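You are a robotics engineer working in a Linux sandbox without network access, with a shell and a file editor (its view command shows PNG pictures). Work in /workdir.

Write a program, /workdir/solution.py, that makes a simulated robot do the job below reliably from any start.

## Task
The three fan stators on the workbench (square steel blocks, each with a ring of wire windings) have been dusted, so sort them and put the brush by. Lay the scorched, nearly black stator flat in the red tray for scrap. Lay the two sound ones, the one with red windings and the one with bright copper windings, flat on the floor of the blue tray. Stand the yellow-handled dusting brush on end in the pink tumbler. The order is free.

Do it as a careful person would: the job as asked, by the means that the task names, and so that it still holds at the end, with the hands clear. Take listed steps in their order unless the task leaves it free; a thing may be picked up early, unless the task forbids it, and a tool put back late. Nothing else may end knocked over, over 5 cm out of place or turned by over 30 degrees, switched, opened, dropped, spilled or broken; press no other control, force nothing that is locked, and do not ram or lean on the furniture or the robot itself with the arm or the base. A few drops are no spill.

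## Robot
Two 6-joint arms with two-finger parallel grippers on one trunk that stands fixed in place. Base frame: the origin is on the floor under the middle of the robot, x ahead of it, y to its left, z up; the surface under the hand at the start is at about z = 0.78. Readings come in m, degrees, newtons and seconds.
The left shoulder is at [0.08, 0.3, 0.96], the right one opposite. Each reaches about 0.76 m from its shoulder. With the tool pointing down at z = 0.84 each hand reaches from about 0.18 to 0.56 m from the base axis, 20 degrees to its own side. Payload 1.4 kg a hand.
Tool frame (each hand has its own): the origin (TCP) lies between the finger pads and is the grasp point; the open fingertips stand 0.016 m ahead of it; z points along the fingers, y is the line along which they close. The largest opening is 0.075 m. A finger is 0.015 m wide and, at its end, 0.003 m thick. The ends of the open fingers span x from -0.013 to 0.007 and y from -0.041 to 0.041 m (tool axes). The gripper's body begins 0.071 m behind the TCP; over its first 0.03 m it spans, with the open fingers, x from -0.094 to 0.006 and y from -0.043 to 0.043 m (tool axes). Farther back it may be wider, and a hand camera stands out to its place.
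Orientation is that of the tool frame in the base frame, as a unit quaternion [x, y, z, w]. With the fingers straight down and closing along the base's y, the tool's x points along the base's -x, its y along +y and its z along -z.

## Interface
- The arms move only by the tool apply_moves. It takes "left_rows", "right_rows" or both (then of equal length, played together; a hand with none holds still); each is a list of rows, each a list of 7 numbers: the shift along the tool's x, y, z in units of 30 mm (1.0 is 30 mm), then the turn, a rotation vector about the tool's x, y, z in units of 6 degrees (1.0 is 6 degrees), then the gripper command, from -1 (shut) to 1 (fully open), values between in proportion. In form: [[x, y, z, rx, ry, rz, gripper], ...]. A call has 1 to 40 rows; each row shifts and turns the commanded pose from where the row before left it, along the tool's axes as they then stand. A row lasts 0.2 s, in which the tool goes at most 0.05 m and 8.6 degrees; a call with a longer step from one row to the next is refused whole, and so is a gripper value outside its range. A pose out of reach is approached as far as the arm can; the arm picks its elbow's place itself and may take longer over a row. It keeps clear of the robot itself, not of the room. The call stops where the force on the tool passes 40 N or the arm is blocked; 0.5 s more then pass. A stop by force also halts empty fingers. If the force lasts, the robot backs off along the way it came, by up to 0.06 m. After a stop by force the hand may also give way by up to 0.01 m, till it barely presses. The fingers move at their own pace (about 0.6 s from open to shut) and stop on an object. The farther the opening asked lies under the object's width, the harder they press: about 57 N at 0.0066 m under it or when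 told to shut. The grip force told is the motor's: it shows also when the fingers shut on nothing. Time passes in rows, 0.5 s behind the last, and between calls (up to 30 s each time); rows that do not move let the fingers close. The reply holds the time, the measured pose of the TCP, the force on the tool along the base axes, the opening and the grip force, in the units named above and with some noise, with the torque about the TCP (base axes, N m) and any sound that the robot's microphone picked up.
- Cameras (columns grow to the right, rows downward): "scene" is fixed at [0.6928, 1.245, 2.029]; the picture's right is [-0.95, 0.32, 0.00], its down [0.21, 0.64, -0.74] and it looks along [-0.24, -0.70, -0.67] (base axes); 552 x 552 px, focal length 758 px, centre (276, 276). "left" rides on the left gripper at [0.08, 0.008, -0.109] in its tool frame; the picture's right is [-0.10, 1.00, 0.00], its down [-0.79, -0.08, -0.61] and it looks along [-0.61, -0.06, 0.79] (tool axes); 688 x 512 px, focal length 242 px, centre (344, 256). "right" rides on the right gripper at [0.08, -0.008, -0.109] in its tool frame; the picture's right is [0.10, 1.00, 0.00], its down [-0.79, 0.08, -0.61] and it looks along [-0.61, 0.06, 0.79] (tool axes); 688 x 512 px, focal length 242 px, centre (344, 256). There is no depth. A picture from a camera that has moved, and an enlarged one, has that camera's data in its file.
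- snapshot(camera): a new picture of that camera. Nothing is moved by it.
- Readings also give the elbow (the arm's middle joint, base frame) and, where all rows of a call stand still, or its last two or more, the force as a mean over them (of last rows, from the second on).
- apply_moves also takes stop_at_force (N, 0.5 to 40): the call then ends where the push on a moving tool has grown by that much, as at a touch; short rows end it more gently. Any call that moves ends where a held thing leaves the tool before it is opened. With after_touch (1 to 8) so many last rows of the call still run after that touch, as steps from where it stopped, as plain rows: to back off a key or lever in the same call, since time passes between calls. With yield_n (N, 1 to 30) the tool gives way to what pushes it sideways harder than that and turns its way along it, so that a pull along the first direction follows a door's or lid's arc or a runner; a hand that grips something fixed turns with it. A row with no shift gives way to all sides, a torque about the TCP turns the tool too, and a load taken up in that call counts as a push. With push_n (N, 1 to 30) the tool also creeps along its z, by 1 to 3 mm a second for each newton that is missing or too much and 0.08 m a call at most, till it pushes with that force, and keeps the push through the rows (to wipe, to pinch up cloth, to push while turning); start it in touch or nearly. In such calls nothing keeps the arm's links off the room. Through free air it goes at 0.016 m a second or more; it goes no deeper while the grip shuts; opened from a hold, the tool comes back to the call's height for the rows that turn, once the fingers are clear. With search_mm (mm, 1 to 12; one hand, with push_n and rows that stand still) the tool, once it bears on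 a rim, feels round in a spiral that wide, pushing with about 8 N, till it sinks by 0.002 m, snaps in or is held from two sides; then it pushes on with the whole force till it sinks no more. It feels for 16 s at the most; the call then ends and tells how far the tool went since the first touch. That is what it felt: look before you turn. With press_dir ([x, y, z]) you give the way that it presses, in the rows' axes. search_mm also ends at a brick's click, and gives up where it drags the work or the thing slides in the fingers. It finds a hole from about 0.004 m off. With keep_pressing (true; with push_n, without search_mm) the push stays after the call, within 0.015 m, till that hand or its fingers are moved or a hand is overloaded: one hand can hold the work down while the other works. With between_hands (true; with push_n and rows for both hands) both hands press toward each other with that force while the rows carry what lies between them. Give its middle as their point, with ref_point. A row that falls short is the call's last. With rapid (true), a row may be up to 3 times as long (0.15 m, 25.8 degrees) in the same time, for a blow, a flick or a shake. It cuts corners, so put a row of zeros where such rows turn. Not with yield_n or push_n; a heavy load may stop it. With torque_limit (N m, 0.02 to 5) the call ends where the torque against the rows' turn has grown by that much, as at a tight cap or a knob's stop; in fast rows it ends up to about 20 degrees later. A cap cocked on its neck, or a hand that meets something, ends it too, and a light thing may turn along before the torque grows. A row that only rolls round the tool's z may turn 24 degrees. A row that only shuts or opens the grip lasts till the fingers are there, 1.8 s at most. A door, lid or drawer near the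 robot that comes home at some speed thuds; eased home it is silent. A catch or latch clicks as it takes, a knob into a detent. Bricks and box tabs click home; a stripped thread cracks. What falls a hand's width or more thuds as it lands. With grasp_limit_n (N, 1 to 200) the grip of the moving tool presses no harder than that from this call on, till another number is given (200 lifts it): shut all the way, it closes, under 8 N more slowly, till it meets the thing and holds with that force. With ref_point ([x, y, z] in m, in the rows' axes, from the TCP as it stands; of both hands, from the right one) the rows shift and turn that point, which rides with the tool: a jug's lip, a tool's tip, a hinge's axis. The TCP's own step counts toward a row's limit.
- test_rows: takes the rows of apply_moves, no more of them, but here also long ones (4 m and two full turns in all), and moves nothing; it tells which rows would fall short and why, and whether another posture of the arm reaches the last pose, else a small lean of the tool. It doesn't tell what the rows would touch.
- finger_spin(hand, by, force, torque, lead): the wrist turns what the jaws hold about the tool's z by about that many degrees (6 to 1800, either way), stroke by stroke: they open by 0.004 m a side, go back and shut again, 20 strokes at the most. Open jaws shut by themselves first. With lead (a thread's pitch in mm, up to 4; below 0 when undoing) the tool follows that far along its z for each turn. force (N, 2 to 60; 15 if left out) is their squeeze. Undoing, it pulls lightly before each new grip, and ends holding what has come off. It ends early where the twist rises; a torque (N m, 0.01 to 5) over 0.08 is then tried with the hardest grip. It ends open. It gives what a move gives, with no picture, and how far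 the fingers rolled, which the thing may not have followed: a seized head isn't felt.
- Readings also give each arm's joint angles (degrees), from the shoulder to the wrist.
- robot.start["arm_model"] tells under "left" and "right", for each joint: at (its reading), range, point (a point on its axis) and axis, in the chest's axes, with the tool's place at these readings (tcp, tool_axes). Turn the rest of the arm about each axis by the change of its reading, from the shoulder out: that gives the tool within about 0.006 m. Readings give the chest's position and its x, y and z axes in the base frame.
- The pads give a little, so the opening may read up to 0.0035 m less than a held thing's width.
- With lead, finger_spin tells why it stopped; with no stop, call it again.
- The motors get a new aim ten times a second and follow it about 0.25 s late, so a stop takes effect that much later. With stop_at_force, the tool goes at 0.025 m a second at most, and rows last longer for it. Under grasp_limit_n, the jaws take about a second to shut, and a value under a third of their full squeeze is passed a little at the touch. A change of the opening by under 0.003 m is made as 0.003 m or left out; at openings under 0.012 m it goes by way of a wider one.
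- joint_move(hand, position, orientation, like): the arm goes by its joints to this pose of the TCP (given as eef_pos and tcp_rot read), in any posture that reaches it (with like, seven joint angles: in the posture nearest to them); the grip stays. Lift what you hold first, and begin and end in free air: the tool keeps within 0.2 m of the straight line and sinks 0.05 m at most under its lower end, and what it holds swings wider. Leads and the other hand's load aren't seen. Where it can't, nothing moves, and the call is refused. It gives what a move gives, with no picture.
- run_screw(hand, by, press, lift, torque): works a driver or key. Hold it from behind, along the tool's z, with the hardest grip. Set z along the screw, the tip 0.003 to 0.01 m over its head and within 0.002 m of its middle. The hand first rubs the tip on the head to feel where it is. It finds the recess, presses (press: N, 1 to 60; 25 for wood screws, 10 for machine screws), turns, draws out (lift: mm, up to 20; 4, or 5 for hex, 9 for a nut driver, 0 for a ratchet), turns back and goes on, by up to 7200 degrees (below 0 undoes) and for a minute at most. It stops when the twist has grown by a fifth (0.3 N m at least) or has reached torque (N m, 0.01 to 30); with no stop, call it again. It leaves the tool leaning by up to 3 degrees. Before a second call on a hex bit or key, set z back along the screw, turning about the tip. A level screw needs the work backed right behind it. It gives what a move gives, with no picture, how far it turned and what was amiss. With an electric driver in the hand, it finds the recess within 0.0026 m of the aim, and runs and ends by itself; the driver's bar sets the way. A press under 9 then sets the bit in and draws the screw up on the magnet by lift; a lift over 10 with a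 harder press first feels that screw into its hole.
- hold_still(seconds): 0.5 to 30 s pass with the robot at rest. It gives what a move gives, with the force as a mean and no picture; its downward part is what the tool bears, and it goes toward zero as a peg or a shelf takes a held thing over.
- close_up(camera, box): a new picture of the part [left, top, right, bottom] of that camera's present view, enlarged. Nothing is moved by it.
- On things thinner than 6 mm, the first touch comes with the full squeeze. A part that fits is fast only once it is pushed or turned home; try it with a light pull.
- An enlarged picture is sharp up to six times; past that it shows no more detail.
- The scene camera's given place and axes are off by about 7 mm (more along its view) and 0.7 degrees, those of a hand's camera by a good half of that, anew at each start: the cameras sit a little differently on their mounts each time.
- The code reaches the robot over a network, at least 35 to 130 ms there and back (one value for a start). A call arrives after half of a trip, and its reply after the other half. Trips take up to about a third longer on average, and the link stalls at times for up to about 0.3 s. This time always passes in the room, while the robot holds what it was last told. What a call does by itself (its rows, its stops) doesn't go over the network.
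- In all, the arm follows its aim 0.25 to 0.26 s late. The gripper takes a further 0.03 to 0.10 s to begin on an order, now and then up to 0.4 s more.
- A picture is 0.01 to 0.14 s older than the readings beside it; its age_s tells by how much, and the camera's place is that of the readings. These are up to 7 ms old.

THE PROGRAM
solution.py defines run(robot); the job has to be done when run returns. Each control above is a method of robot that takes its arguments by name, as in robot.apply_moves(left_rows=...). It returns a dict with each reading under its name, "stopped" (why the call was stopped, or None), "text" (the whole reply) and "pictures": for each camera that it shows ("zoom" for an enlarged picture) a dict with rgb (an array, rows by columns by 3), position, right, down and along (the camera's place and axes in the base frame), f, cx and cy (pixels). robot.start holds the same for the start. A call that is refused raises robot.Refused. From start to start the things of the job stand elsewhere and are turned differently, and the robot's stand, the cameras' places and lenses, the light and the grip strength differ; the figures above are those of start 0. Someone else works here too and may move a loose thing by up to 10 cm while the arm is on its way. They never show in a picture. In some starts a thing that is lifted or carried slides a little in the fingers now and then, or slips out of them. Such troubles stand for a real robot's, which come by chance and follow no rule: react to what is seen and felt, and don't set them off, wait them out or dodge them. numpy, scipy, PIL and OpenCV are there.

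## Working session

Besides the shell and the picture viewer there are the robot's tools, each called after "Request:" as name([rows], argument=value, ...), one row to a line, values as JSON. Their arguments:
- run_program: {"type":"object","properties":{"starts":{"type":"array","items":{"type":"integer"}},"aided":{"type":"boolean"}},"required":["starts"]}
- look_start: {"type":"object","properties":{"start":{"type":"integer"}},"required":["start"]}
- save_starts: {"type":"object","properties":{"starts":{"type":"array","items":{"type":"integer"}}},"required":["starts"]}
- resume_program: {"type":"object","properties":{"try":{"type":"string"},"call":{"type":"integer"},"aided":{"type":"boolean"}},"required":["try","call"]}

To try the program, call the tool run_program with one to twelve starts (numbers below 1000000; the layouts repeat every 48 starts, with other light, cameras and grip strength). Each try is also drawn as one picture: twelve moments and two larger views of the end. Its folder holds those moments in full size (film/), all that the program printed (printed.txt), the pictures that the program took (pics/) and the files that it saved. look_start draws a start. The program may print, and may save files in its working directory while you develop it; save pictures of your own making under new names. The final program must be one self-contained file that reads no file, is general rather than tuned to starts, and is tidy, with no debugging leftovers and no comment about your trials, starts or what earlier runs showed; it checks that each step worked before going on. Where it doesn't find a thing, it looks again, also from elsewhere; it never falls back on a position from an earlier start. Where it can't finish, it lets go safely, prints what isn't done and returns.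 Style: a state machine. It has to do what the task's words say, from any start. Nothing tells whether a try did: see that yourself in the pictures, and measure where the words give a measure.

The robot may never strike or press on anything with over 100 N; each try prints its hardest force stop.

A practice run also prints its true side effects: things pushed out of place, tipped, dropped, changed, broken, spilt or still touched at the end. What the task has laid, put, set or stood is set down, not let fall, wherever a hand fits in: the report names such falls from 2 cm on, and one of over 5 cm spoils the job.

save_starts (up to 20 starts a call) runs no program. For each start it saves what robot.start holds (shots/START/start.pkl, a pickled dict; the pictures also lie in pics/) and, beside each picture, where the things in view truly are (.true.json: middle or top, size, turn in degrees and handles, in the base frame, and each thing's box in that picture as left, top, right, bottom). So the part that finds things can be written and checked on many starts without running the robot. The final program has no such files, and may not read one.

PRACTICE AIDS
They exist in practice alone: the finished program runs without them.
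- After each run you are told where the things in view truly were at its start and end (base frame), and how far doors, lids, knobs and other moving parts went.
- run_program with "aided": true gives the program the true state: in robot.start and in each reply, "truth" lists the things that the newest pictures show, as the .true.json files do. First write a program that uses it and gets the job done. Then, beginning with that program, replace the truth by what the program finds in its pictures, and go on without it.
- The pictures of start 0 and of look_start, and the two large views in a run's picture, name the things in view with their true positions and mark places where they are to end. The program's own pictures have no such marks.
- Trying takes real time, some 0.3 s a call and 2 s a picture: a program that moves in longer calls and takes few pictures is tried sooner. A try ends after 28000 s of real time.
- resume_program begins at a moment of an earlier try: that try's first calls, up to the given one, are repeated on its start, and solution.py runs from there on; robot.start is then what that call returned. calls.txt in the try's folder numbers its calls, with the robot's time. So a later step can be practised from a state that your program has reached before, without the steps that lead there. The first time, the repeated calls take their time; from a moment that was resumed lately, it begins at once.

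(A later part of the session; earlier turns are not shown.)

Request:
run_program(starts=[154,108,109,110,112,113,114,115,116,117,118,120], aided=true)

```text
start 154: the program ran to its end; ended at 137 s after 142 calls; force stops 0; side effects: none; picture: runs/024_start154/film.png
truly, at the start (base frame, m): scorched fan stator middle [0.228, -0.199, 0.802], turned 53.0 degrees; red tray top [0.43, -0.136, 0.783], turned -140.0 degrees; red fan stator middle [0.243, -0.425, 0.799], turned -28.0 degrees; blue tray top [0.002, -0.497, 0.783], turned 30.0 degrees; copper fan stator middle [0.385, -0.425, 0.804], turned 93.0 degrees; yellow dusting brush middle [0.201, -0.283, 0.785], turned -41.0 degrees; pink tumbler middle [0.353, -0.268, 0.829], turned -166.0 degrees; red tray middle [0.43, -0.136, 0.805], turned -140.0 degrees; blue tray middle [0.002, -0.497, 0.794], turned 30.0 degrees; hank of copper wire middle [0.403, -0.608, 0.786], turned -125.0 degrees; fan rotor middle [0.578, -0.223, 0.796], turned -115.0 degrees; fan regulator board middle [0.145, -0.675, 0.788], turned -131.0 degrees; test key middle [0.537, -0.568, 0.832], slid to -0.0 (shut 0.0, open 0.002); stator bolt middle [0.613, -0.118, 0.783], turned -175.0 degrees; tester power key middle [0.573, -0.604, 0.832], slid to -0.0 (shut 0.0, open 0.002)
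truly, at the end (base frame, m): scorched fan stator middle [0.43, -0.14, 0.805], turned 40.0 degrees; red tray top [0.43, -0.136, 0.783], turned -140.0 degrees; red fan stator middle [-0.023, -0.505, 0.802], turned 118.0 degrees; blue tray top [0.002, -0.497, 0.783], turned 30.0 degrees; copper fan stator middle [0.385, -0.425, 0.804], turned 93.0 degrees; yellow dusting brush middle [0.346, -0.28, 0.862], turned -130.0 degrees; pink tumbler middle [0.358, -0.265, 0.829], turned -166.0 degrees; fan regulator board middle [0.145, -0.675, 0.788], turned -131.0 degrees; blue tray middle [0.002, -0.497, 0.794], turned 30.0 degrees; hank of copper wire middle [0.403, -0.608, 0.786], turned -125.0 degrees; hank of burnt wire middle [0.368, -0.686, 0.786], turned -125.0 degrees; lead of the bench iron middle [0.195, -0.83, 0.786]; bench scale tare button middle [0.395, -0.756, 0.799], slid to -0.0 (shut 0.0, open 0.002); test key middle [0.537, -0.568, 0.832], slid to -0.0 (shut 0.0, open 0.002); station power key middle [0.339, -0.905, 0.87], slid to -0.0 (shut 0.0, open 0.002)
truly, parts that move: test key slides from 0 (shut) to 2 (open) mm: -0 at the start, -0 to -0 on the way, -0 at the end; tester power key slides from 0 (shut) to 2 (open) mm: -0 at the start, -0 to -0 on the way, -0 at the end; station power key slides from 0 (shut) to 2 (open) mm: -0 at the start, -0 to -0 on the way, -0 at the end; bench scale tare button slides from 0 (shut) to 2 (open) mm: -0 at the start, -0 to -0 on the way, -0 at the end
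Not done: the copper stator is not in the blue tray
calls 142 t 133.1 real 182 tries {'red stator': 1, 'scorched stator': 1, 'brush': 1}

start 108: the program ran to its end; ended at 232 s after 208 calls; force stops 0; side effects: none; picture: runs/024_start108/film.png
truly, at the start (base frame, m): scorched fan stator middle [0.433, 0.069, 0.802], turned -110.0 degrees; red tray top [0.465, 0.332, 0.783], turned -37.0 degrees; red fan stator middle [0.59, -0.19, 0.799], turned 95.0 degrees; blue tray top [0.415, -0.307, 0.783], turned -77.0 degrees; copper fan stator middle [0.601, -0.066, 0.804], turned 145.0 degrees; yellow dusting brush middle [0.434, -0.083, 0.785], turned 129.0 degrees; pink tumbler middle [0.607, 0.094, 0.829], turned -115.0 degrees; blue tray middle [0.415, -0.307, 0.794], turned -77.0 degrees; red tray middle [0.465, 0.332, 0.805], turned -37.0 degrees; stator bolt middle [0.617, 0.35, 0.783], turned -130.0 degrees; fan rotor middle [0.667, 0.251, 0.796], turned -70.0 degrees; fan regulator board middle [0.68, -0.375, 0.788], turned -86.0 degrees; stator bolt middle [0.685, 0.383, 0.783], turned -60.0 degrees; fan capacitor middle [0.65, 0.54, 0.787], turned -30.0 degrees
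truly, at the end (base frame, m): scorched fan stator middle [0.472, 0.337, 0.805], turned -127.0 degrees; red fan stator middle [0.42, -0.348, 0.802], turned 13.0 degrees; copper fan stator middle [0.409, -0.267, 0.806], turned 12.0 degrees; yellow dusting brush middle [0.588, 0.089, 0.862], turned -164.0 degrees; pink tumbler middle [0.606, 0.095, 0.829], turned -116.0 degrees; blue tray middle [0.415, -0.307, 0.794], turned -77.0 degrees; red tray middle [0.465, 0.332, 0.805], turned -37.0 degrees
truly, parts that move: test key slides from 0 (shut) to 2 (open) mm: -0 at the start, -0 to -0 on the way, -0 at the end; tester power key slides from 0 (shut) to 2 (open) mm: -0 at the start, -0 to -0 on the way, -0 at the end; station power key slides from 0 (shut) to 2 (open) mm: -0 at the start, -0 to -0 on the way, -0 at the end
Stopped in LIFT: Stopped('stopped in row 6 (right hand): the held thing left the tool; the commanded pose is now the measured one')
All done.
calls 208 t 228.6 real 220 tries {'scorched stator': 1, 'red stator': 1, 'copper stator': 1, 'brush': 2}

start 109: the program ran to its end; ended at 191 s after 167 calls; force stops 0; side effects: none; picture: runs/024_start109/film.png
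truly, at the start (base frame, m): scorched fan stator middle [0.451, 0.087, 0.802], turned 53.0 degrees; red tray top [0.348, 0.262, 0.783], turned 160.0 degrees; red fan stator middle [0.536, -0.124, 0.799], turned 88.0 degrees; blue tray top [0.392, -0.37, 0.783], turned -15.0 degrees; copper fan stator middle [0.537, -0.021, 0.804], turned -8.0 degrees; yellow dusting brush middle [0.316, -0.049, 0.785], turned 86.0 degrees; pink tumbler middle [0.595, 0.097, 0.829], turned -133.0 degrees; red tray middle [0.348, 0.262, 0.805], turned 160.0 degrees; blue tray middle [0.392, -0.37, 0.794], turned -15.0 degrees; stator bolt middle [0.517, 0.35, 0.783], turned -130.0 degrees; fan rotor middle [0.567, 0.251, 0.796], turned -70.0 degrees; fan regulator board middle [0.58, -0.375, 0.788], turned -86.0 degrees; stator bolt middle [0.585, 0.383, 0.783], turned -60.0 degrees; stator bolt middle [0.563, 0.447, 0.783], turned 20.0 degrees; stator bolt middle [0.599, 0.475, 0.783], turned -15.0 degrees; fan capacitor middle [0.55, 0.54, 0.787], turned -30.0 degrees
truly, at the end (base frame, m): scorched fan stator middle [0.341, 0.26, 0.805], turned 70.0 degrees; red tray top [0.348, 0.262, 0.783], turned 160.0 degrees; red fan stator middle [0.422, -0.377, 0.802], turned 74.0 degrees; blue tray top [0.392, -0.37, 0.783], turned -15.0 degrees; copper fan stator middle [0.343, -0.353, 0.806], turned -15.0 degrees; yellow dusting brush middle [0.584, 0.091, 0.859], turned 175.0 degrees; pink tumbler middle [0.596, 0.097, 0.829], turned -133.0 degrees; blue tray middle [0.392, -0.37, 0.794], turned -15.0 degrees; red tray middle [0.348, 0.262, 0.805], turned 160.0 degrees
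truly, parts that move: bench scale tare button slides from 0 (shut) to 2 (open) mm: -0 at the start, -0 to -0 on the way, -0 at the end; test key slides from 0 (shut) to 2 (open) mm: -0 at the start, -0 to -0 on the way, -0 at the end; tester power key slides from 0 (shut) to 2 (open) mm: -0 at the start, -0 to -0 on the way, -0 at the end
All done.
calls 167 t 186.8 real 195 tries {'scorched stator': 1, 'red stator': 1, 'brush': 1, 'copper stator': 1}

start 110: the program ran to its end; ended at 205 s after 176 calls; force stops 0; side effects: none; picture: runs/024_start110/film.png
truly, at the start (base frame, m): scorched fan stator middle [0.369, 0.125, 0.802], turned -14.0 degrees; red tray top [0.387, 0.303, 0.783], turned 131.0 degrees; red fan stator middle [0.596, -0.122, 0.799], turned -105.0 degrees; blue tray top [0.381, -0.216, 0.783], turned -95.0 degrees; copper fan stator middle [0.438, -0.028, 0.804], turned -107.0 degrees; yellow dusting brush middle [0.395, 0.049, 0.785], turned -6.0 degrees; pink tumbler middle [0.621, 0.128, 0.829], turned -63.0 degrees; red tray middle [0.387, 0.303, 0.805], turned 131.0 degrees; blue tray middle [0.381, -0.216, 0.794], turned -95.0 degrees; stator bolt middle [0.567, 0.4, 0.783], turned -130.0 degrees; fan rotor middle [0.617, 0.301, 0.796], turned -70.0 degrees; fan regulator board middle [0.63, -0.325, 0.788], turned -86.0 degrees; stator bolt middle [0.635, 0.433, 0.783], turned -60.0 degrees; fan capacitor middle [0.6, 0.59, 0.787], turned -30.0 degrees; lead of the bench iron middle [0.775, -0.399, 0.786]; hank of burnt wire middle [0.795, -0.175, 0.786], turned -80.0 degrees
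truly, at the end (base frame, m): scorched fan stator middle [0.379, 0.302, 0.805], turned 43.0 degrees; red tray top [0.387, 0.303, 0.783], turned 131.0 degrees; red fan stator middle [0.378, -0.26, 0.802], turned -5.0 degrees; blue tray top [0.381, -0.216, 0.783], turned -95.0 degrees; copper fan stator middle [0.391, -0.177, 0.806], turned -95.0 degrees; yellow dusting brush middle [0.632, 0.136, 0.858], turned 70.0 degrees; pink tumbler middle [0.624, 0.126, 0.829], turned -63.0 degrees; red tray middle [0.387, 0.303, 0.805], turned 131.0 degrees
truly, parts that move: test key slides from 0 (shut) to 2 (open) mm: -0 at the start, -0 to -0 on the way, -0 at the end; tester power key slides from 0 (shut) to 2 (open) mm: -0 at the start, -0 to -0 on the way, -0 at the end
All done.
calls 176 t 199.8 real 200 tries {'copper stator': 1, 'scorched stator': 1, 'red stator': 1, 'brush': 1}

start 112: the program ran to its end; ended at 196 s after 170 calls; force stops 0; side effects: none; picture: runs/024_start112/film.png
truly, at the start (base frame, m): scorched fan stator middle [0.312, 0.146, 0.802], turned -172.0 degrees; red tray top [0.408, 0.35, 0.783], turned 11.0 degrees; red fan stator middle [0.565, -0.037, 0.799], turned 26.0 degrees; blue tray top [0.398, -0.263, 0.783], turned 177.0 degrees; copper fan stator middle [0.393, -0.009, 0.804], turned 43.0 degrees; yellow dusting brush middle [0.287, 0.004, 0.785], turned -109.0 degrees; pink tumbler middle [0.435, 0.168, 0.829], turned 136.0 degrees; red tray middle [0.408, 0.35, 0.805], turned 11.0 degrees; blue tray middle [0.398, -0.263, 0.794], turned 177.0 degrees; fan rotor middle [0.567, 0.301, 0.796], turned -70.0 degrees; stator bolt middle [0.517, 0.4, 0.783], turned -130.0 degrees; fan regulator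 board middle [0.58, -0.325, 0.788], turned -86.0 degrees; stator bolt middle [0.563, 0.497, 0.783], turned 20.0 degrees; stator bolt middle [0.599, 0.525, 0.783], turned -15.0 degrees; fan capacitor middle [0.55, 0.59, 0.787], turned -30.0 degrees; lead of the bench iron middle [0.725, -0.399, 0.786]
truly, at the end (base frame, m): scorched fan stator middle [0.405, 0.345, 0.805], turned -170.0 degrees; red tray top [0.408, 0.35, 0.783], turned 11.0 degrees; red fan stator middle [0.362, -0.266, 0.802], turned -3.0 degrees; blue tray top [0.398, -0.263, 0.783], turned 177.0 degrees; copper fan stator middle [0.444, -0.265, 0.806], turned -92.0 degrees; yellow dusting brush middle [0.422, 0.165, 0.862], turned 177.0 degrees; pink tumbler middle [0.441, 0.164, 0.829], turned 137.0 degrees; red tray middle [0.408, 0.35, 0.805], turned 11.0 degrees
truly, parts that move: bench scale tare button slides from 0 (shut) to 2 (open) mm: -0 at the start, -0 to -0 on the way, -0 at the end; test key slides from 0 (shut) to 2 (open) mm: -0 at the start, -0 to -0 on the way, -0 at the end; tester power key slides from 0 (shut) to 2 (open) mm: -0 at the start, -0 to -0 on the way, -0 at the end
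All done.
calls 170 t 191.3 real 202 tries {'copper stator': 1, 'scorched stator': 1, 'red stator': 1, 'brush': 1}

start 113: the program ran to its end; ended at 245 s after 245 calls; force stops 0; side effects: none; picture: runs/024_start113/film.png
truly, at the start (base frame, m): scorched fan stator middle [0.421, 0.046, 0.802], turned -51.0 degrees; red tray top [0.385, 0.28, 0.783], turned -45.0 degrees; red fan stator middle [0.619, -0.148, 0.799], turned 170.0 degrees; blue tray top [0.428, -0.336, 0.783], turned -169.0 degrees; copper fan stator middle [0.501, -0.1, 0.804], turned 164.0 degrees; yellow dusting brush middle [0.359, -0.136, 0.785], turned 38.0 degrees; pink tumbler middle [0.647, 0.102, 0.829], turned 56.0 degrees; red tray middle [0.385, 0.28, 0.805], turned -45.0 degrees; blue tray middle [0.428, -0.336, 0.794], turned -169.0 degrees; stator bolt middle [0.567, 0.35, 0.783], turned -130.0 degrees; fan rotor middle [0.617, 0.251, 0.796], turned -70.0 degrees; fan regulator board middle [0.63, -0.375, 0.788], turned -86.0 degrees; fan capacitor middle [0.6, 0.54, 0.787], turned -30.0 degrees; hank of copper wire middle [0.765, -0.145, 0.786], turned -80.0 degrees; lead of the bench iron middle [0.775, -0.449, 0.786]; hank of burnt wire middle [0.795, -0.225, 0.786], turned -80.0 degrees
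truly, at the end (base frame, m): scorched fan stator middle [0.386, 0.284, 0.805], turned -45.0 degrees; red tray top [0.385, 0.28, 0.783], turned -45.0 degrees; red fan stator middle [0.42, -0.349, 0.802], turned -170.0 degrees; blue tray top [0.435, -0.335, 0.783], turned -169.0 degrees; copper fan stator middle [0.479, -0.331, 0.806], turned -170.0 degrees; yellow dusting brush middle [0.64, 0.091, 0.859], turned -151.0 degrees; pink tumbler middle [0.647, 0.102, 0.829], turned 57.0 degrees; blue tray middle [0.435, -0.335, 0.794], turned -169.0 degrees; red tray middle [0.385, 0.28, 0.805], turned -45.0 degrees
truly, parts that move: test key slides from 0 (shut) to 2 (open) mm: -0 at the start, -0 to -0 on the way, -0 at the end; tester power key slides from 0 (shut) to 2 (open) mm: -0 at the start, -0 to -0 on the way, -0 at the end; bench scale tare button slides from 0 (shut) to 2 (open) mm: -0 at the start, -0 to -0 on the way, -0 at the end
All done.
calls 245 t 237.9 real 270 tries {'copper stator': 1, 'scorched stator': 2, 'red stator': 1, 'brush': 1}

start 114: the program ran to its end; ended at 189 s after 171 calls; force stops 0; side effects: none; picture: runs/024_start114/film.png
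truly, at the start (base frame, m): scorched fan stator middle [0.377, 0.045, 0.802], turned 78.0 degrees; red tray top [0.406, 0.239, 0.783], turned -104.0 degrees; red fan stator middle [0.564, -0.167, 0.799], turned -9.0 degrees; blue tray top [0.382, -0.338, 0.783], turned 166.0 degrees; copper fan stator middle [0.567, -0.077, 0.804], turned -100.0 degrees; yellow dusting brush middle [0.416, -0.123, 0.785], turned 29.0 degrees; pink tumbler middle [0.501, 0.047, 0.829], turned -89.0 degrees; blue tray middle [0.382, -0.338, 0.794], turned 166.0 degrees; red tray middle [0.406, 0.239, 0.805], turned -104.0 degrees; stator bolt middle [0.517, 0.3, 0.783], turned -130.0 degrees; fan rotor middle [0.567, 0.201, 0.796], turned -70.0 degrees; stator bolt middle [0.563, 0.397, 0.783], turned 20.0 degrees; stator bolt middle [0.585, 0.333, 0.783], turned -60.0 degrees; fan regulator board middle [0.58, -0.425, 0.788], turned -86.0 degrees; stator bolt middle [0.599, 0.425, 0.783], turned -15.0 degrees; fan capacitor middle [0.55, 0.49, 0.787], turned -30.0 degrees
truly, at the end (base frame, m): scorched fan stator middle [0.403, 0.241, 0.805], turned 77.0 degrees; red tray top [0.406, 0.239, 0.783], turned -104.0 degrees; red fan stator middle [0.348, -0.334, 0.802], turned 76.0 degrees; blue tray top [0.382, -0.338, 0.783], turned 166.0 degrees; copper fan stator middle [0.424, -0.348, 0.806], turned -105.0 degrees; yellow dusting brush middle [0.485, 0.05, 0.86], turned -144.0 degrees; pink tumbler middle [0.501, 0.047, 0.829], turned -89.0 degrees; blue tray middle [0.382, -0.338, 0.794], turned 166.0 degrees; red tray middle [0.406, 0.239, 0.805], turned -104.0 degrees
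truly, parts that move: bench scale tare button slides from 0 (shut) to 2 (open) mm: -0 at the start, -0 to -0 on the way, -0 at the end; test key slides from 0 (shut) to 2 (open) mm: -0 at the start, -0 to -0 on the way, -0 at the end; tester power key slides from 0 (shut) to 2 (open) mm: -0 at the start, -0 to -0 on the way, -0 at the end
All done.
calls 171 t 185.2 real 198 tries {'scorched stator': 1, 'red stator': 1, 'copper stator': 1, 'brush': 1}

start 115: the program ran to its end; ended at 194 s after 174 calls; force stops 0; side effects: none; picture: runs/024_start115/film.png
truly, at the start (base frame, m): scorched fan stator middle [0.308, -0.042, 0.802], turned 76.0 degrees; red tray top [0.397, 0.293, 0.783], turned -24.0 degrees; red fan stator middle [0.561, -0.225, 0.799], turned 95.0 degrees; blue tray top [0.305, -0.415, 0.783], turned 92.0 degrees; copper fan stator middle [0.472, -0.134, 0.804], turned -87.0 degrees; yellow dusting brush middle [0.401, -0.113, 0.785], turned -85.0 degrees; pink tumbler middle [0.479, 0.132, 0.829], turned 171.0 degrees; red tray middle [0.397, 0.293, 0.805], turned -24.0 degrees; blue tray middle [0.305, -0.415, 0.794], turned 92.0 degrees; fan rotor middle [0.567, 0.201, 0.796], turned -70.0 degrees; stator bolt middle [0.585, 0.333, 0.783], turned -60.0 degrees; fan regulator board middle [0.58, -0.425, 0.788], turned -86.0 degrees; fan capacitor middle [0.55, 0.49, 0.787], turned -30.0 degrees; hank of copper wire middle [0.715, -0.195, 0.786], turned -80.0 degrees; hank of burnt wire middle [0.745, -0.275, 0.786], turned -80.0 degrees; lead of the bench iron middle [0.725, -0.499, 0.786]
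truly, at the end (base frame, m): scorched fan stator middle [0.39, 0.293, 0.805], turned 156.0 degrees; red tray top [0.397, 0.293, 0.783], turned -24.0 degrees; red fan stator middle [0.3, -0.377, 0.802], turned 3.0 degrees; copper fan stator middle [0.296, -0.464, 0.806], turned -179.0 degrees; yellow dusting brush middle [0.468, 0.131, 0.858], turned -155.0 degrees; pink tumbler middle [0.48, 0.133, 0.829], turned 171.0 degrees; blue tray middle [0.305, -0.415, 0.794], turned 92.0 degrees; red tray middle [0.397, 0.293, 0.805], turned -24.0 degrees
truly, parts that move: bench scale tare button slides from 0 (shut) to 2 (open) mm: -0 at the start, -0 to -0 on the way, -0 at the end; test key slides from 0 (shut) to 2 (open) mm: -0 at the start, -0 to -0 on the way, -0 at the end; tester power key slides from 0 (shut) to 2 (open) mm: -0 at the start, -0 to -0 on the way, -0 at the end
All done.
calls 174 t 189.7 real 193 tries {'copper stator': 1, 'red stator': 1, 'scorched stator': 1, 'brush': 1}

start 116: the program ran to its end; ended at 259 s after 225 calls; force stops 0; side effects: none; picture: runs/024_start116/film.png
truly, at the start (base frame, m): scorched fan stator middle [0.393, 0.044, 0.802], turned -13.0 degrees; red tray top [0.367, 0.345, 0.783], turned -177.0 degrees; red fan stator middle [0.598, -0.168, 0.799], turned -171.0 degrees; blue tray top [0.379, -0.21, 0.783], turned 179.0 degrees; copper fan stator middle [0.635, -0.029, 0.804], turned -129.0 degrees; yellow dusting brush middle [0.474, -0.083, 0.785], turned 15.0 degrees; pink tumbler middle [0.48, 0.08, 0.829], turned -84.0 degrees; red tray middle [0.367, 0.345, 0.805], turned -177.0 degrees; blue tray middle [0.379, -0.21, 0.794], turned 179.0 degrees; stator bolt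 middle [0.567, 0.35, 0.783], turned -130.0 degrees; fan rotor middle [0.617, 0.251, 0.796], turned -70.0 degrees; fan regulator board middle [0.63, -0.375, 0.788], turned -86.0 degrees; stator bolt middle [0.635, 0.383, 0.783], turned -60.0 degrees; fan capacitor middle [0.6, 0.54, 0.787], turned -30.0 degrees; hank of copper wire middle [0.765, -0.145, 0.786], turned -80.0 degrees; lead of the bench iron middle [0.775, -0.449, 0.786]
truly, at the end (base frame, m): scorched fan stator middle [0.363, 0.346, 0.805], turned 2.0 degrees; red tray top [0.367, 0.345, 0.783], turned -177.0 degrees; red fan stator middle [0.343, -0.207, 0.802], turned -93.0 degrees; blue tray top [0.379, -0.21, 0.783], turned 179.0 degrees; copper fan stator middle [0.41, -0.209, 0.806], turned 177.0 degrees; yellow dusting brush middle [0.484, 0.091, 0.858], turned 70.0 degrees; pink tumbler middle [0.48, 0.08, 0.829], turned -84.0 degrees; red tray middle [0.367, 0.345, 0.805], turned -177.0 degrees
truly, parts that move: test key slides from 0 (shut) to 2 (open) mm: -0 at the start, -0 to -0 on the way, -0 at the end; bench scale tare button slides from 0 (shut) to 2 (open) mm: -0 at the start, -0 to -0 on the way, -0 at the end; tester power key slides from 0 (shut) to 2 (open) mm: -0 at the start, -0 to -0 on the way, -0 at the end
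Stopped in CARRY: Stopped('stopped in row 8 (right hand): the held thing left the tool; the commanded pose is now the measured one')
All done.
calls 225 t 246.2 real 264 tries {'red stator': 2, 'scorched stator': 1, 'copper stator': 1, 'brush': 1}

start 117: the program ran to its end; ended at 219 s after 180 calls; force stops 0; side effects: none; picture: runs/024_start117/film.png
truly, at the start (base frame, m): scorched fan stator middle [0.387, 0.037, 0.802], turned 167.0 degrees; red tray top [0.492, 0.34, 0.783], turned 123.0 degrees; red fan stator middle [0.627, -0.197, 0.799], turned 57.0 degrees; blue tray top [0.405, -0.362, 0.783], turned 93.0 degrees; copper fan stator middle [0.623, -0.087, 0.804], turned 17.0 degrees; yellow dusting brush middle [0.462, -0.064, 0.785], turned 8.0 degrees; pink tumbler middle [0.603, 0.045, 0.829], turned -136.0 degrees; blue tray middle [0.405, -0.362, 0.794], turned 93.0 degrees; red tray middle [0.492, 0.34, 0.805], turned 123.0 degrees; stator bolt middle [0.617, 0.35, 0.783], turned -130.0 degrees; fan rotor middle [0.667, 0.251, 0.796], turned -70.0 degrees; fan regulator board middle [0.68, -0.375, 0.788], turned -86.0 degrees; stator bolt middle [0.663, 0.447, 0.783], turned 20.0 degrees; stator bolt middle [0.699, 0.475, 0.783], turned -15.0 degrees; fan capacitor middle [0.65, 0.54, 0.787], turned -30.0 degrees
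truly, at the end (base frame, m): scorched fan stator middle [0.499, 0.342, 0.805], turned -148.0 degrees; red tray top [0.492, 0.34, 0.783], turned 123.0 degrees; red fan stator middle [0.403, -0.325, 0.802], turned 1.0 degrees; blue tray top [0.405, -0.362, 0.783], turned 93.0 degrees; copper fan stator middle [0.409, -0.408, 0.806], turned -87.0 degrees; yellow dusting brush middle [0.617, 0.044, 0.86], turned 30.0 degrees; pink tumbler middle [0.604, 0.046, 0.829], turned -136.0 degrees; blue tray middle [0.405, -0.362, 0.794], turned 93.0 degrees; red tray middle [0.492, 0.34, 0.805], turned 123.0 degrees
truly, parts that move: bench scale tare button slides from 0 (shut) to 2 (open) mm: -0 at the start, -0 to -0 on the way, -0 at the end; test key slides from 0 (shut) to 2 (open) mm: -0 at the start, -0 to -0 on the way, -0 at the end; tester power key slides from 0 (shut) to 2 (open) mm: -0 at the start, -0 to -0 on the way, -0 at the end
All done.
calls 180 t 213.0 real 199 tries {'scorched stator': 1, 'copper stator': 1, 'red stator': 1, 'brush': 1}

start 118: the program ran to its end; ended at 207 s after 202 calls; force stops 0; side effects: none; picture: runs/024_start118/film.png
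truly, at the start (base frame, m): scorched fan stator middle [0.323, 0.032, 0.802], turned 109.0 degrees; red tray top [0.395, 0.219, 0.783], turned 12.0 degrees; red fan stator middle [0.531, -0.207, 0.799], turned 9.0 degrees; blue tray top [0.341, -0.294, 0.783], turned 88.0 degrees; copper fan stator middle [0.533, -0.02, 0.804], turned 179.0 degrees; yellow dusting brush middle [0.324, -0.114, 0.785], turned 139.0 degrees; pink tumbler middle [0.588, 0.082, 0.829], turned -142.0 degrees; blue tray middle [0.341, -0.294, 0.794], turned 88.0 degrees; red tray middle [0.395, 0.219, 0.805], turned 12.0 degrees; stator bolt middle [0.517, 0.35, 0.783], turned -130.0 degrees; fan rotor middle [0.567, 0.251, 0.796], turned -70.0 degrees; fan regulator board middle [0.58, -0.375, 0.788], turned -86.0 degrees; fan capacitor middle [0.55, 0.54, 0.787], turned -30.0 degrees; hank of copper wire middle [0.715, -0.145, 0.786], turned -80.0 degrees; hank of burnt wire middle [0.745, -0.225, 0.786], turned -80.0 degrees; lead of the bench iron middle [0.725, -0.449, 0.786]
truly, at the end (base frame, m): scorched fan stator middle [0.397, 0.217, 0.805], turned 102.0 degrees; red tray top [0.395, 0.219, 0.783], turned 12.0 degrees; red fan stator middle [0.344, -0.254, 0.802], turned -4.0 degrees; blue tray top [0.341, -0.294, 0.783], turned 88.0 degrees; copper fan stator middle [0.342, -0.336, 0.806], turned 90.0 degrees; yellow dusting brush middle [0.574, 0.081, 0.859], turned -141.0 degrees; pink tumbler middle [0.588, 0.082, 0.829], turned -142.0 degrees; blue tray middle [0.341, -0.294, 0.794], turned 88.0 degrees
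truly, parts that move: bench scale tare button slides from 0 (shut) to 2 (open) mm: -0 at the start, -0 to -0 on the way, -0 at the end; test key slides from 0 (shut) to 2 (open) mm: -0 at the start, -0 to -0 on the way, -0 at the end; tester power key slides from 0 (shut) to 2 (open) mm: -0 at the start, -0 to -0 on the way, -0 at the end; bottom right small parts cabinet drawer slides from 0 (shut) to 125 (open) mm: 0 at the start, 0 to 0 on the way, 0 at the end; third right small parts cabinet drawer slides from 0 (shut) to 125 (open) mm: 0 at the start, 0 to 0 on the way, 0 at the end
Stopped in LIFT: Stopped('stopped in row 8 (right hand): the held thing left the tool; the commanded pose is now the measured one')
All done.
calls 202 t 202.7 real 220 tries {'red stator': 2, 'scorched stator': 1, 'copper stator': 1, 'brush': 1}

start 120: the program ran to its end; ended at 307 s after 323 calls; force stops 0; side effects: none; picture: runs/024_start120/film.png
truly, at the start (base frame, m): scorched fan stator middle [0.385, 0.017, 0.802], turned 35.0 degrees; red tray top [0.434, 0.288, 0.783], turned 134.0 degrees; red fan stator middle [0.604, -0.117, 0.799], turned -107.0 degrees; blue tray top [0.432, -0.303, 0.783], turned 131.0 degrees; copper fan stator middle [0.611, -0.027, 0.804], turned -90.0 degrees; yellow dusting brush middle [0.378, -0.06, 0.785], turned 0.0 degrees; pink tumbler middle [0.643, 0.08, 0.829], turned 26.0 degrees; red tray middle [0.434, 0.288, 0.805], turned 134.0 degrees; blue tray middle [0.432, -0.303, 0.794], turned 131.0 degrees; stator bolt middle [0.567, 0.35, 0.783], turned -130.0 degrees; fan rotor middle [0.617, 0.251, 0.796], turned -70.0 degrees; fan regulator board middle [0.63, -0.375, 0.788], turned -86.0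 degrees; stator bolt middle [0.635, 0.383, 0.783], turned -60.0 degrees; fan capacitor middle [0.6, 0.54, 0.787], turned -30.0 degrees; hank of copper wire middle [0.765, -0.145, 0.786], turned -80.0 degrees; hank of burnt wire middle [0.795, -0.225, 0.786], turned -80.0 degrees
truly, at the end (base frame, m): scorched fan stator middle [0.434, 0.316, 0.805], turned 38.0 degrees; red fan stator middle [0.404, -0.27, 0.802], turned 133.0 degrees; blue tray top [0.432, -0.303, 0.783], turned 131.0 degrees; copper fan stator middle [0.46, -0.336, 0.806], turned -139.0 degrees; yellow dusting brush middle [0.638, 0.07, 0.858], turned -137.0 degrees; pink tumbler middle [0.644, 0.081, 0.829], turned 27.0 degrees; red tray middle [0.429, 0.313, 0.805], turned 128.0 degrees; blue tray middle [0.432, -0.303, 0.794], turned 131.0 degrees
truly, parts that move: test key slides from 0 (shut) to 2 (open) mm: -0 at the start, -0 to -0 on the way, -0 at the end; tester power key slides from 0 (shut) to 2 (open) mm: -0 at the start, -0 to -0 on the way, -0 at the end; third right small parts cabinet drawer slides from 0 (shut) to 125 (open) mm: 0 at the start, 0 to 0 on the way, 0 at the end; bottom right small parts cabinet drawer slides from 0 (shut) to 125 (open) mm: 0 at the start, 0 to 0 on the way, 0 at the end; bench scale tare button slides from 0 (shut) to 2 (open) mm: -0 at the start, -0 to -0 on the way, -0 at the end
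Stopped in CARRY: Stopped('stopped in row 9 (left hand): the held thing left the tool; the commanded pose is now the measured one')
All done.
calls 323 t 303.1 real 379 tries {'scorched stator': 3, 'brush': 1, 'red stator': 1, 'copper stator': 1}
```

```bash
cd /workdir/dev; python3 brief.py '024*' | grep -v '^$' | cut -c1-420
```

```text
== 024_start108
13 scorched stator left cost 0.5 lean 0 grip [0,0,4]  to red tray | g617 26CAR t1/-6 REL[6,4,1]
49 red stator right cost 0.7 lean 30 grip [0,0,4]  to blue tray | g601 63CAR t-3/-6 REL[-4,3,1]
91 copper stator right cost 1.5 lean 45 grip [0,0,4]  to blue tray | g619 108CAR t1/-6 REL[2,4,1]
132 brush right cost 0.4 lean -10 grip [39,0,12]  to tumbler | t4/-6 g251 148<STOP stopped in row 6 (right hand): the held thing left the tool; the > 148REC
158 brush right cost 1.2 lean -10 grip [39,0,12]  to tumbler | t3/-12 g25 173CAR sb:T[20,-4,-25][3,1,2] t-16/-31 REL[-2,2,-9]
== 024_start109
13 scorched stator left cost 0.5 lean 0 grip [0,0,4]  to red tray | g62 24CAR t-2/-6 REL[-10,-5,0]
47 red stator right cost 0.6 lean 20 grip [0,0,4]  to blue tray | g6 60CAR t0/-6 REL[-12,6,0]
83 brush right cost 0.4 lean -5 grip [37,0,11]  to tumbler | t2/-11 g254 93CAR sb:T[2,8,-7][6,5,-2] t-18/-27 REL[-2,-5,-9]
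127 copper stator right cost 2.0 lean 35 grip [0,0,4]  to blue tray | g623 139CAR t-1/-6 REL[1,5,1]
== 024_start110
14 copper stator right cost 0.2 lean 10 grip [0,0,4]  to blue tray | g619 26CAR t3/-6 REL[3,0,1]
53 scorched stator left cost 0.5 lean 0 grip [0,0,4]  to red tray | g619 64CAR t-1/-6 REL[-9,-2,1]
87 red stator right cost 1.3 lean 35 grip [0,0,4]  to blue tray | g601 99CAR 100load[0,-1,0][0,10,0]gap0.0601 103load[0,-1,0][0,10,0]gap0.0601 t-2/-6 REL[-3,0,5]
125 brush left cost 1.3 lean 5 grip [35,0,11]  to tumbler | t4/-10 g252 137CAR sb:T[-15,3,3][2,6,-8] t-25/-39 REL[4,-7,-8]
== 024_start112
13 copper stator right cost 0.2 lean 0 grip [0,0,4]  to blue tray | g618 28CAR t-4/-6 REL[5,2,1]
53 scorched stator left cost 0.5 lean 0 grip [0,0,4]  to red tray | g618 64CAR t-5/-6 REL[-4,-3,0]
87 red stator right cost 0.9 lean 35 grip [0,0,4]  to blue tray | g599 98CAR t0/-12 REL[5,-2,1]
124 brush left cost 0.4 lean -5 grip [37,0,11]  to tumbler | t1/-13 g252 134CAR sb:T[4,-2,1][4,0,0] t-17/-27 REL[1,-1,-9]
== 024_start113
13 copper stator right cost 0.4 lean 15 grip [0,0,4]  to blue tray | g618 27CAR t0/-6 REL[2,-4,1]
52 scorched stator left cost 0.5 lean 0 grip [0,0,4]  to red tray | 63REC
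73 red stator right cost 1.2 lean 40 grip [0,0,4]  to blue tray | g602 89CAR t12/-12 REL[30,-6,1] 113fit:red0.23 113sightF:red
138 scorched stator left cost 1.3 lean 0 grip [0,0,4]  to red tray | g618 153CAR t-6/-12 REL[-2,-2,1]
189 brush right cost 0.4 lean -5 grip [37,0,11]  to tumbler | t3/-12 g254 203CAR 204load[8,0,5][0,0,1]gap0.0254 209load[9,0,5][0,-1,1]gap0.0254 sb:T[11,6,-22][5,5,1] t-15/-27 REL[-1,-7,-9]
== 024_start114
13 scorched stator left cost 0.5 lean 0 grip [0,0,4]  to red tray | g618 28CAR t-2/-6 REL[-3,3,1]
51 red stator right cost 1.1 lean -20 grip [0,0,4]  to blue tray | g603 66CAR t-4/-6 REL[3,-2,2]
89 copper stator right cost 1.8 lean 35 grip [0,0,4]  to blue tray | g621 101CAR t-1/-6 REL[4,1,0]
126 brush right cost 0.9 lean 0 grip [36,0,11]  to tumbler | t-1/-11 g249 136CAR sb:T[9,-7,-4][4,-8,7] t-10/-19 REL[-1,10,-9]
== 024_start115
14 copper stator right cost 0.2 lean 5 grip [0,0,4]  to blue tray | g619 29CAR t-1/-6 REL[-10,-9,2]
52 red stator right cost 0.4 lean 20 grip [0,0,4]  to blue tray | g598 66CAR t4/-6 REL[-3,-3,1]
89 scorched stator left cost 0.5 lean 0 grip [0,0,4]  to red tray | g619 103CAR t-4/-6 REL[-3,2,1]
127 brush right cost 0.4 lean -10 grip [39,0,12]  to tumbler | t3/-7 g252 138CAR sb:T[-13,7,-1][-1,0,-5] t-23/-36 REL[3,3,-9]
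== 024_start116
13 red stator right cost 0.7 lean 30 grip [0,0,4]  to blue tray | g599 31CAR 33<STOP stopped in row 8 (right hand): the held thing left the tool; the > 33REC
43 scorched stator left cost 0.9 lean -5 grip [0,0,4]  to red tray | g618 56CAR 57load[-3,0,-7][1,0,0]gap0.0618 60load[-3,0,-7][1,0,0]gap0.0618 t-2/-6 REL[-9,2,1]
79 red stator right cost 1.0 lean 0 grip [0,0,4]  to blue tray | g599 89CAR t1/-6 REL[2,5,0]
113 copper stator right cost 4.2 lean 50 grip [-16,0,4]  to blue tray | g618 124CAR t-3/-6 REL[-11,5,1]
163 brush right cost 3.6 lean 15 grip [32,0,12]  to tumbler | t3/-12 g252 179CAR sb:T[6,0,2][7,1,5] t2/-6 REL[-6,0,6]
== 024_start117
13 scorched stator left cost 0.5 lean 5 grip [0,0,4]  to red tray | g62 29CAR t-1/-6 REL[4,2,2]
52 copper stator right cost 1.3 lean 40 grip [0,0,4]  to blue tray | g62 64CAR t3/-6 REL[3,-6,1]
90 red stator right cost 1.7 lean 40 grip [0,0,4]  to blue tray | g601 104CAR t2/-6 REL[5,0,3]
131 brush right cost 2.9 lean 15 grip [32,0,12]  to tumbler | t3/-12 g251 145CAR 146load[8,0,0][0,0,1]gap0.0251 151load[9,0,1][0,0,1]gap0.0248 sb:T[1,2,-13][0,0,1] t-16/-24 REL[0,-3,-8]
== 024_start118
15 red stator right cost 0.3 lean 15 grip [0,0,4]  to blue tray | g598 28<STOP stopped in row 8 (right hand): the held thing left the tool; the > 28REC
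40 scorched stator left cost 0.5 lean 0 grip [0,0,4]  to red tray | g618 51CAR t-1/-6 REL[2,-7,1]
77 red stator right cost 1.0 lean 0 grip [0,0,4]  to blue tray | g598 87CAR t3/-6 REL[2,-4,0]
113 copper stator right cost 1.5 lean 40 grip [0,0,4]  to blue tray | g619 126CAR t2/-6 REL[2,-6,2]
155 brush right cost 0.4 lean -10 grip [39,0,12]  to tumbler | t1/-8 g25 165CAR sb:T[1,2,-19][0,2,-5] t-22/-33 REL[4,-2,-9]
== 024_start120
14 scorched stator left cost 0.5 lean 0 grip [0,0,4]  to red tray | g618 25CAR 27<STOP stopped in row 9 (left hand): the held thing left the tool; the c> 27REC 54found7s:scost[3,-1]tilt90
54 brush right cost 0.7 lean 0 grip [36,0,11]  to tumbler | t1/-14 g25 66CAR sb:T[6,3,-8][5,1,-1] t-17/-26 REL[-4,-2,-8] 120found7s:scost[3,-1]tilt90
120 red stator right cost 3.1 lean 50 grip [0,0,4]  to blue tray | g602 135CAR t0/-6 REL[-8,4,2] 181found7s:scost[3,-1]tilt90
181 copper stator right cost 2.3 lean 45 grip [-16,0,4]  to blue tray | g621 192CAR t-2/-6 REL[-4,-2,1] 242found7s:scost[3,-1]tilt90
242 scorched stator right cost 4.4 lean 60 grip [16,0,4]  to None | g621 255CAR t0/-6 REL[2,-7,1]
282 scorched stator left cost 0.5 lean 0 grip [0,0,4]  to red tray | g618 292CAR t1/-6 REL[2,5,0]
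== 024_start154
14 red stator right cost 0.2 lean 0 grip [0,0,4]  to blue tray | cal right 0.87 g6 24CAR 29fit:blue0.38 29sightF:blue 29CAR 34fit:blue0.39 39fit:blue0.42 t1/-6 REL[8,10,0]
58 scorched stator right cost 0.6 lean 10 grip [0,0,4]  to red tray | g619 68CAR t-2/-6 REL[-1,-2,1]
94 brush right cost 0.5 lean -10 grip [39,0,12]  to tumbler | cal right 0.87 t-3/-12 g251 109CAR sb:T[11,15,7][10,7,5] t-13/-18 REL[-4,-9,-9]
```

```bash
cd /workdir/dev; sed -n '/^ 52 .*APPR/,/^ 63 /p;/^ 89 .*CARRY/,/^11[4-9] /p' ../runs/024_start113/trace.txt | cut -c1-110 | grep -v "fit red stator"; sed -n '/^ 24 .*CARRY/,/^ 58 /p' ../runs/024_start154/trace.txt | cut -c1-130 | grep -v "fit red stator"; python3 fits.py 024_start113:92-113:tray,release 024_start154:26-58:blue
```

```text
 52  52.0 APPROACH
 54  60.7   cal left 1.07
 56  61.7   fit scorched stator 0.63 d [-4,-4,3]
 56  61.7   sight scorched stator True err [1,4,-3][0,-2,-4]
 59  63.9   fit scorched stator 0.67 d [0,1,-1]
 59  63.9   sight scorched stator True err [1,3,-3][1,-2,-4]
 62  66.5 GRASP
 63  68.7 RECOVER
 89  99.7 CARRY
 90  99.7   load True [0,0,0][0,0,0] gap 0.0599 tr [1,2,0]
 91 105.3 AIM
 92 106.3   settle True [-2,-2,-6][0,1,-1] trim [14,0,16][-1,-4,1]
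 93 106.3   load True [0,0,0][0,0,0] gap 0.0599 tr [0,-2,11]
 94 106.3   fit blue tray 0.74 d [1,1,0]
 95 106.3   fit blue tray 0.73 d [18,-15,-6]
 95 106.3   sight blue tray True err [-19,8,6][4,0,2]
100 110.6   load True [0,0,0][0,0,0] gap 0.0599 tr [-17,6,16]
101 110.6   fit blue tray 0.72 d [0,0,0]
102 110.6   fit blue tray 0.66 d [-5,2,4]
102 110.6   sight blue tray True err [-12,8,3][3,2,1]
104 113.1 SET_DOWN
110 119.8   touch 12 trim -12
110 119.8 RELEASE z [12] true [30,-6,1]
113 125.1   sight red stator False err [-12,8,3][3,2,1]
113 125.1 SURVEY
138 129.4   found scene tumtu[3,3] redtr[3,5] blutr[1,0] scost[2,3] copst[1,1] redst[2,1] brubr[1,2]
138 129.4 SEARCH
138 129.4 CHOOSE
138 129.4   move scorched stator left cost 1.3 lean 0 grip [0,0,4]  to red tray
138 129.4 APPROACH
141 146.8   fit scorched stator 0.64 d [-3,-4,2]
141 146.8   sight scorched stator True err [0,3,-2][1,-3,-4]
142 148.3   settle True [-1,0,-5][0,1,0] trim [0,0,0][0,0,0]
143 148.3   fit scorched stator 0.67 d [1,2,0]
143 148.3   sight scorched stator True err [0,1,-2][1,-2,-4]
146 150.9 GRASP
150 155.3   settle True [2,0,4][0,-1,0] trim [0,0,2][0,0,0]
151 156.8   gap 0.0618
151 156.8 LIFT
153 159.6 CARRY
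154 159.6   fit scorched stator 0.53 d [0,0,4]
154 159.6   fit scorched stator 0.56 d [0,0,5]
154 159.6   fit scorched stator 0.56 d [-3,-2,3]
154 159.6   fit scorched stator 0.56 d [-3,-2,3]
154 159.6   load True [0,0,0][0,0,0] gap 0.0618 tr [2,3,-3]
155 163.1 AIM
157 164.1   fit scorched stator 0.60 d [0,0,4]
157 164.1   fit scorched stator 0.64 d [0,0,5]
157 164.1   fit scorched stator 0.64 d [-3,-3,3]
157 164.1   fit scorched stator 0.64 d [-3,-3,3]
157 164.1   load True [0,0,0][0,0,0] gap 0.0618 tr [3,1,-3]
158 164.1   fit red tray 0.92 d [1,1,0]
159 164.1   fit red tray 0.94 d [-2,-7,3]
159 164.1   sight red tray True err [-1,3,-3][3,-2,-5]
162 166.8   fit scorched stator 0.61 d [0,0,4]
162 166.8   fit scorched stator 0.62 d [0,0,5]
162 166.8   fit scorched stator 0.62 d [-2,-3,3]
162 166.8   fit scorched stator 0.62 d [-2,-3,3]
162 166.8   load True [0,0,0][0,0,0] gap 0.0618 tr [2,4,-5]
163 166.8   fit red tray 0.91 d [0,1,0]
164 166.8   fit red tray 0.95 d [-1,0,1]
164 166.8   sight red tray True err [0,3,-3][3,-2,-5]
165 168.6 SET_DOWN
166 170.4   settle True [-4,0,-1][0,1,0] trim [4,-3,6][-1,-1,1]
170 174.5   touch -6 trim -12
170 174.5 RELEASE z [-6] true [-2,-2,1]
173 177.9   fit scorched stator 0.71 d [2,5,-1]
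173 177.9   sight scorched stator True err [-1,-1,-2][2,-2,-5]
173 177.9 SURVEY
189 181.5   found scene tumtu[3,3] redtr[3,5] blutr[1,1] scost[2,4] copst[1,1] redst[3,2] brubr[1,2]
189 181.5 SEARCH
189 181.5 CHOOSE
189 181.5   move brush right cost 0.4 lean -5 grip [37,0,11]  to tumbler
189 181.5 APPROACH
192 194.3   fit brush 0.92 d [1,11,-2]
192 194.3   sight brush True err [1,-14,2][1,1,0]
195 196.7   fit brush 0.93 d [-1,-2,-2]
195 196.7   sight brush True err [3,-11,4][1,1,0]
198 199.3   settle True [-1,0,-2][0,0,0] trim [3,6,6][1,-1,1]
198 199.3 GRASP
201 203.1   touch 3 trim -12
202 204.1   gap 0.0254
202 204.1 LIFT
203 206.1   settle True [0,-3,8][-1,0,0] trim [3,6,0][1,-1,1]
203 206.1 CARRY
204 206.1   fit brush 0.52 d [-2,-2,0]
204 206.1   fit brush 0.85 d [-7,-5,-4]
204 206.1   fit brush 0.76 d [-17,-15,37]
204 206.1   fit brush 0.85 d [-21,-17,27]
204 206.1   load True [8,0,5][0,0,1] gap 0.0254 tr [2,0,-1]
205 211.8 AIM_BRUSH
206 211.8   fit tumbler 0.73 d [0,1,0]
207 211.8   fit tumbler 0.80 d [-4,9,67]
207 211.8   sight tumbler True err [16,7,-27][-4,4,0]
209 216.3   fit brush 0.78 d [0,0,-1]
209 216.3   fit brush 0.80 d [-1,0,-2]
209 216.3   fit brush 0.80 d [-30,-19,-28]
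209 216.3   fit brush 0.80 d [-30,-18,-28]
209 216.3   load True [9,0,5][0,-1,1] gap 0.0254 tr [10,5,-4]
210 216.3   fit brush 0.87 d [-6,-1,6]
210 216.3   sight_brush True err [11,6,-22][-4,4,0] vs truth [5,5,1]
211 217.9   settle True [-3,0,2][0,0,0] trim [3,6,0][1,-1,1]
212 217.9   fit tumbler 0.81 d [0,0,0]
212 217.9 STAND_BRUSH
214 220.7   settle True [-2,0,6][0,0,0] trim [-2,5,-9][0,0,0]
215 220.7   fit tumbler 0.75 d [0,1,0]
217 222.4   fit tumbler 0.63 d [0,0,0]
221 226.8   touch -15 trim -27
221 226.8 RELEASE z [-7] true [-1,-7,-9]
224 231.2 SURVEY
245 237.9   found scene tumtu[3,3] redtr[3,5] blutr[1,1] scost[2,4] copst[1,1] redst[2,2] brubr[6,6]tilt68
245 237.9 SEARCH
245 237.9 CHOOSE
 24  21.9 CARRY
 25  21.9   load True [0,0,0][0,0,0] gap 0.06 tr [0,0,-1]
 26  31.0 AIM
 26  31.0   settle True [-3,2,-5][1,0,-1] trim [7,-4,9][-1,-1,0]
 27  31.0   load True [0,0,0][0,0,0] gap 0.06 tr [-15,1,4]
 28  31.0   fit blue tray 0.91 d [0,-1,0]
 29  31.0   fit blue tray 0.38 d [-10,12,1]
 29  31.0   sight blue tray False err [0,0,0][0,0,0]
 29  31.0 CARRY
 30  31.0   load True [0,0,0][0,0,0] gap 0.06 tr [-15,1,4]
 31  33.2 AIM
 31  33.2   settle True [-3,2,-5][1,0,-1] trim [7,-4,9][-1,-1,0]
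 32  33.2   load True [0,0,0][0,0,0] gap 0.06 tr [-15,1,4]
 33  33.2   fit blue tray 0.92 d [0,0,0]
 34  33.2   fit blue tray 0.39 d [-10,12,1]
 34  33.2   sight blue tray True err [6,-9,-1][0,-1,-5]
 37  35.5   load True [0,0,0][0,0,0] gap 0.06 tr [-9,-8,3]
 38  35.5   fit blue tray 0.95 d [0,0,0]
 39  35.5   fit blue tray 0.42 d [-4,-1,0]
 39  35.5   sight blue tray True err [8,-10,-3][1,-3,-4]
 40  37.2 SET_DOWN
 41  38.5   settle True [1,-1,-5][0,0,-1] trim [3,0,7][0,0,0]
 44  41.8   touch 1 trim -6
 44  41.8 RELEASE z [1] true [8,10,0]
 47  45.1   sight red stator True err [9,-12,-6][0,-3,-4]
 47  45.1 SURVEY
 58  49.0   found scene tumtu[1,0] redtr[1,-1] blutr[2,3] scost[2,0] redst[2,0] copst[2,0] brubr[2,-2]
12
```

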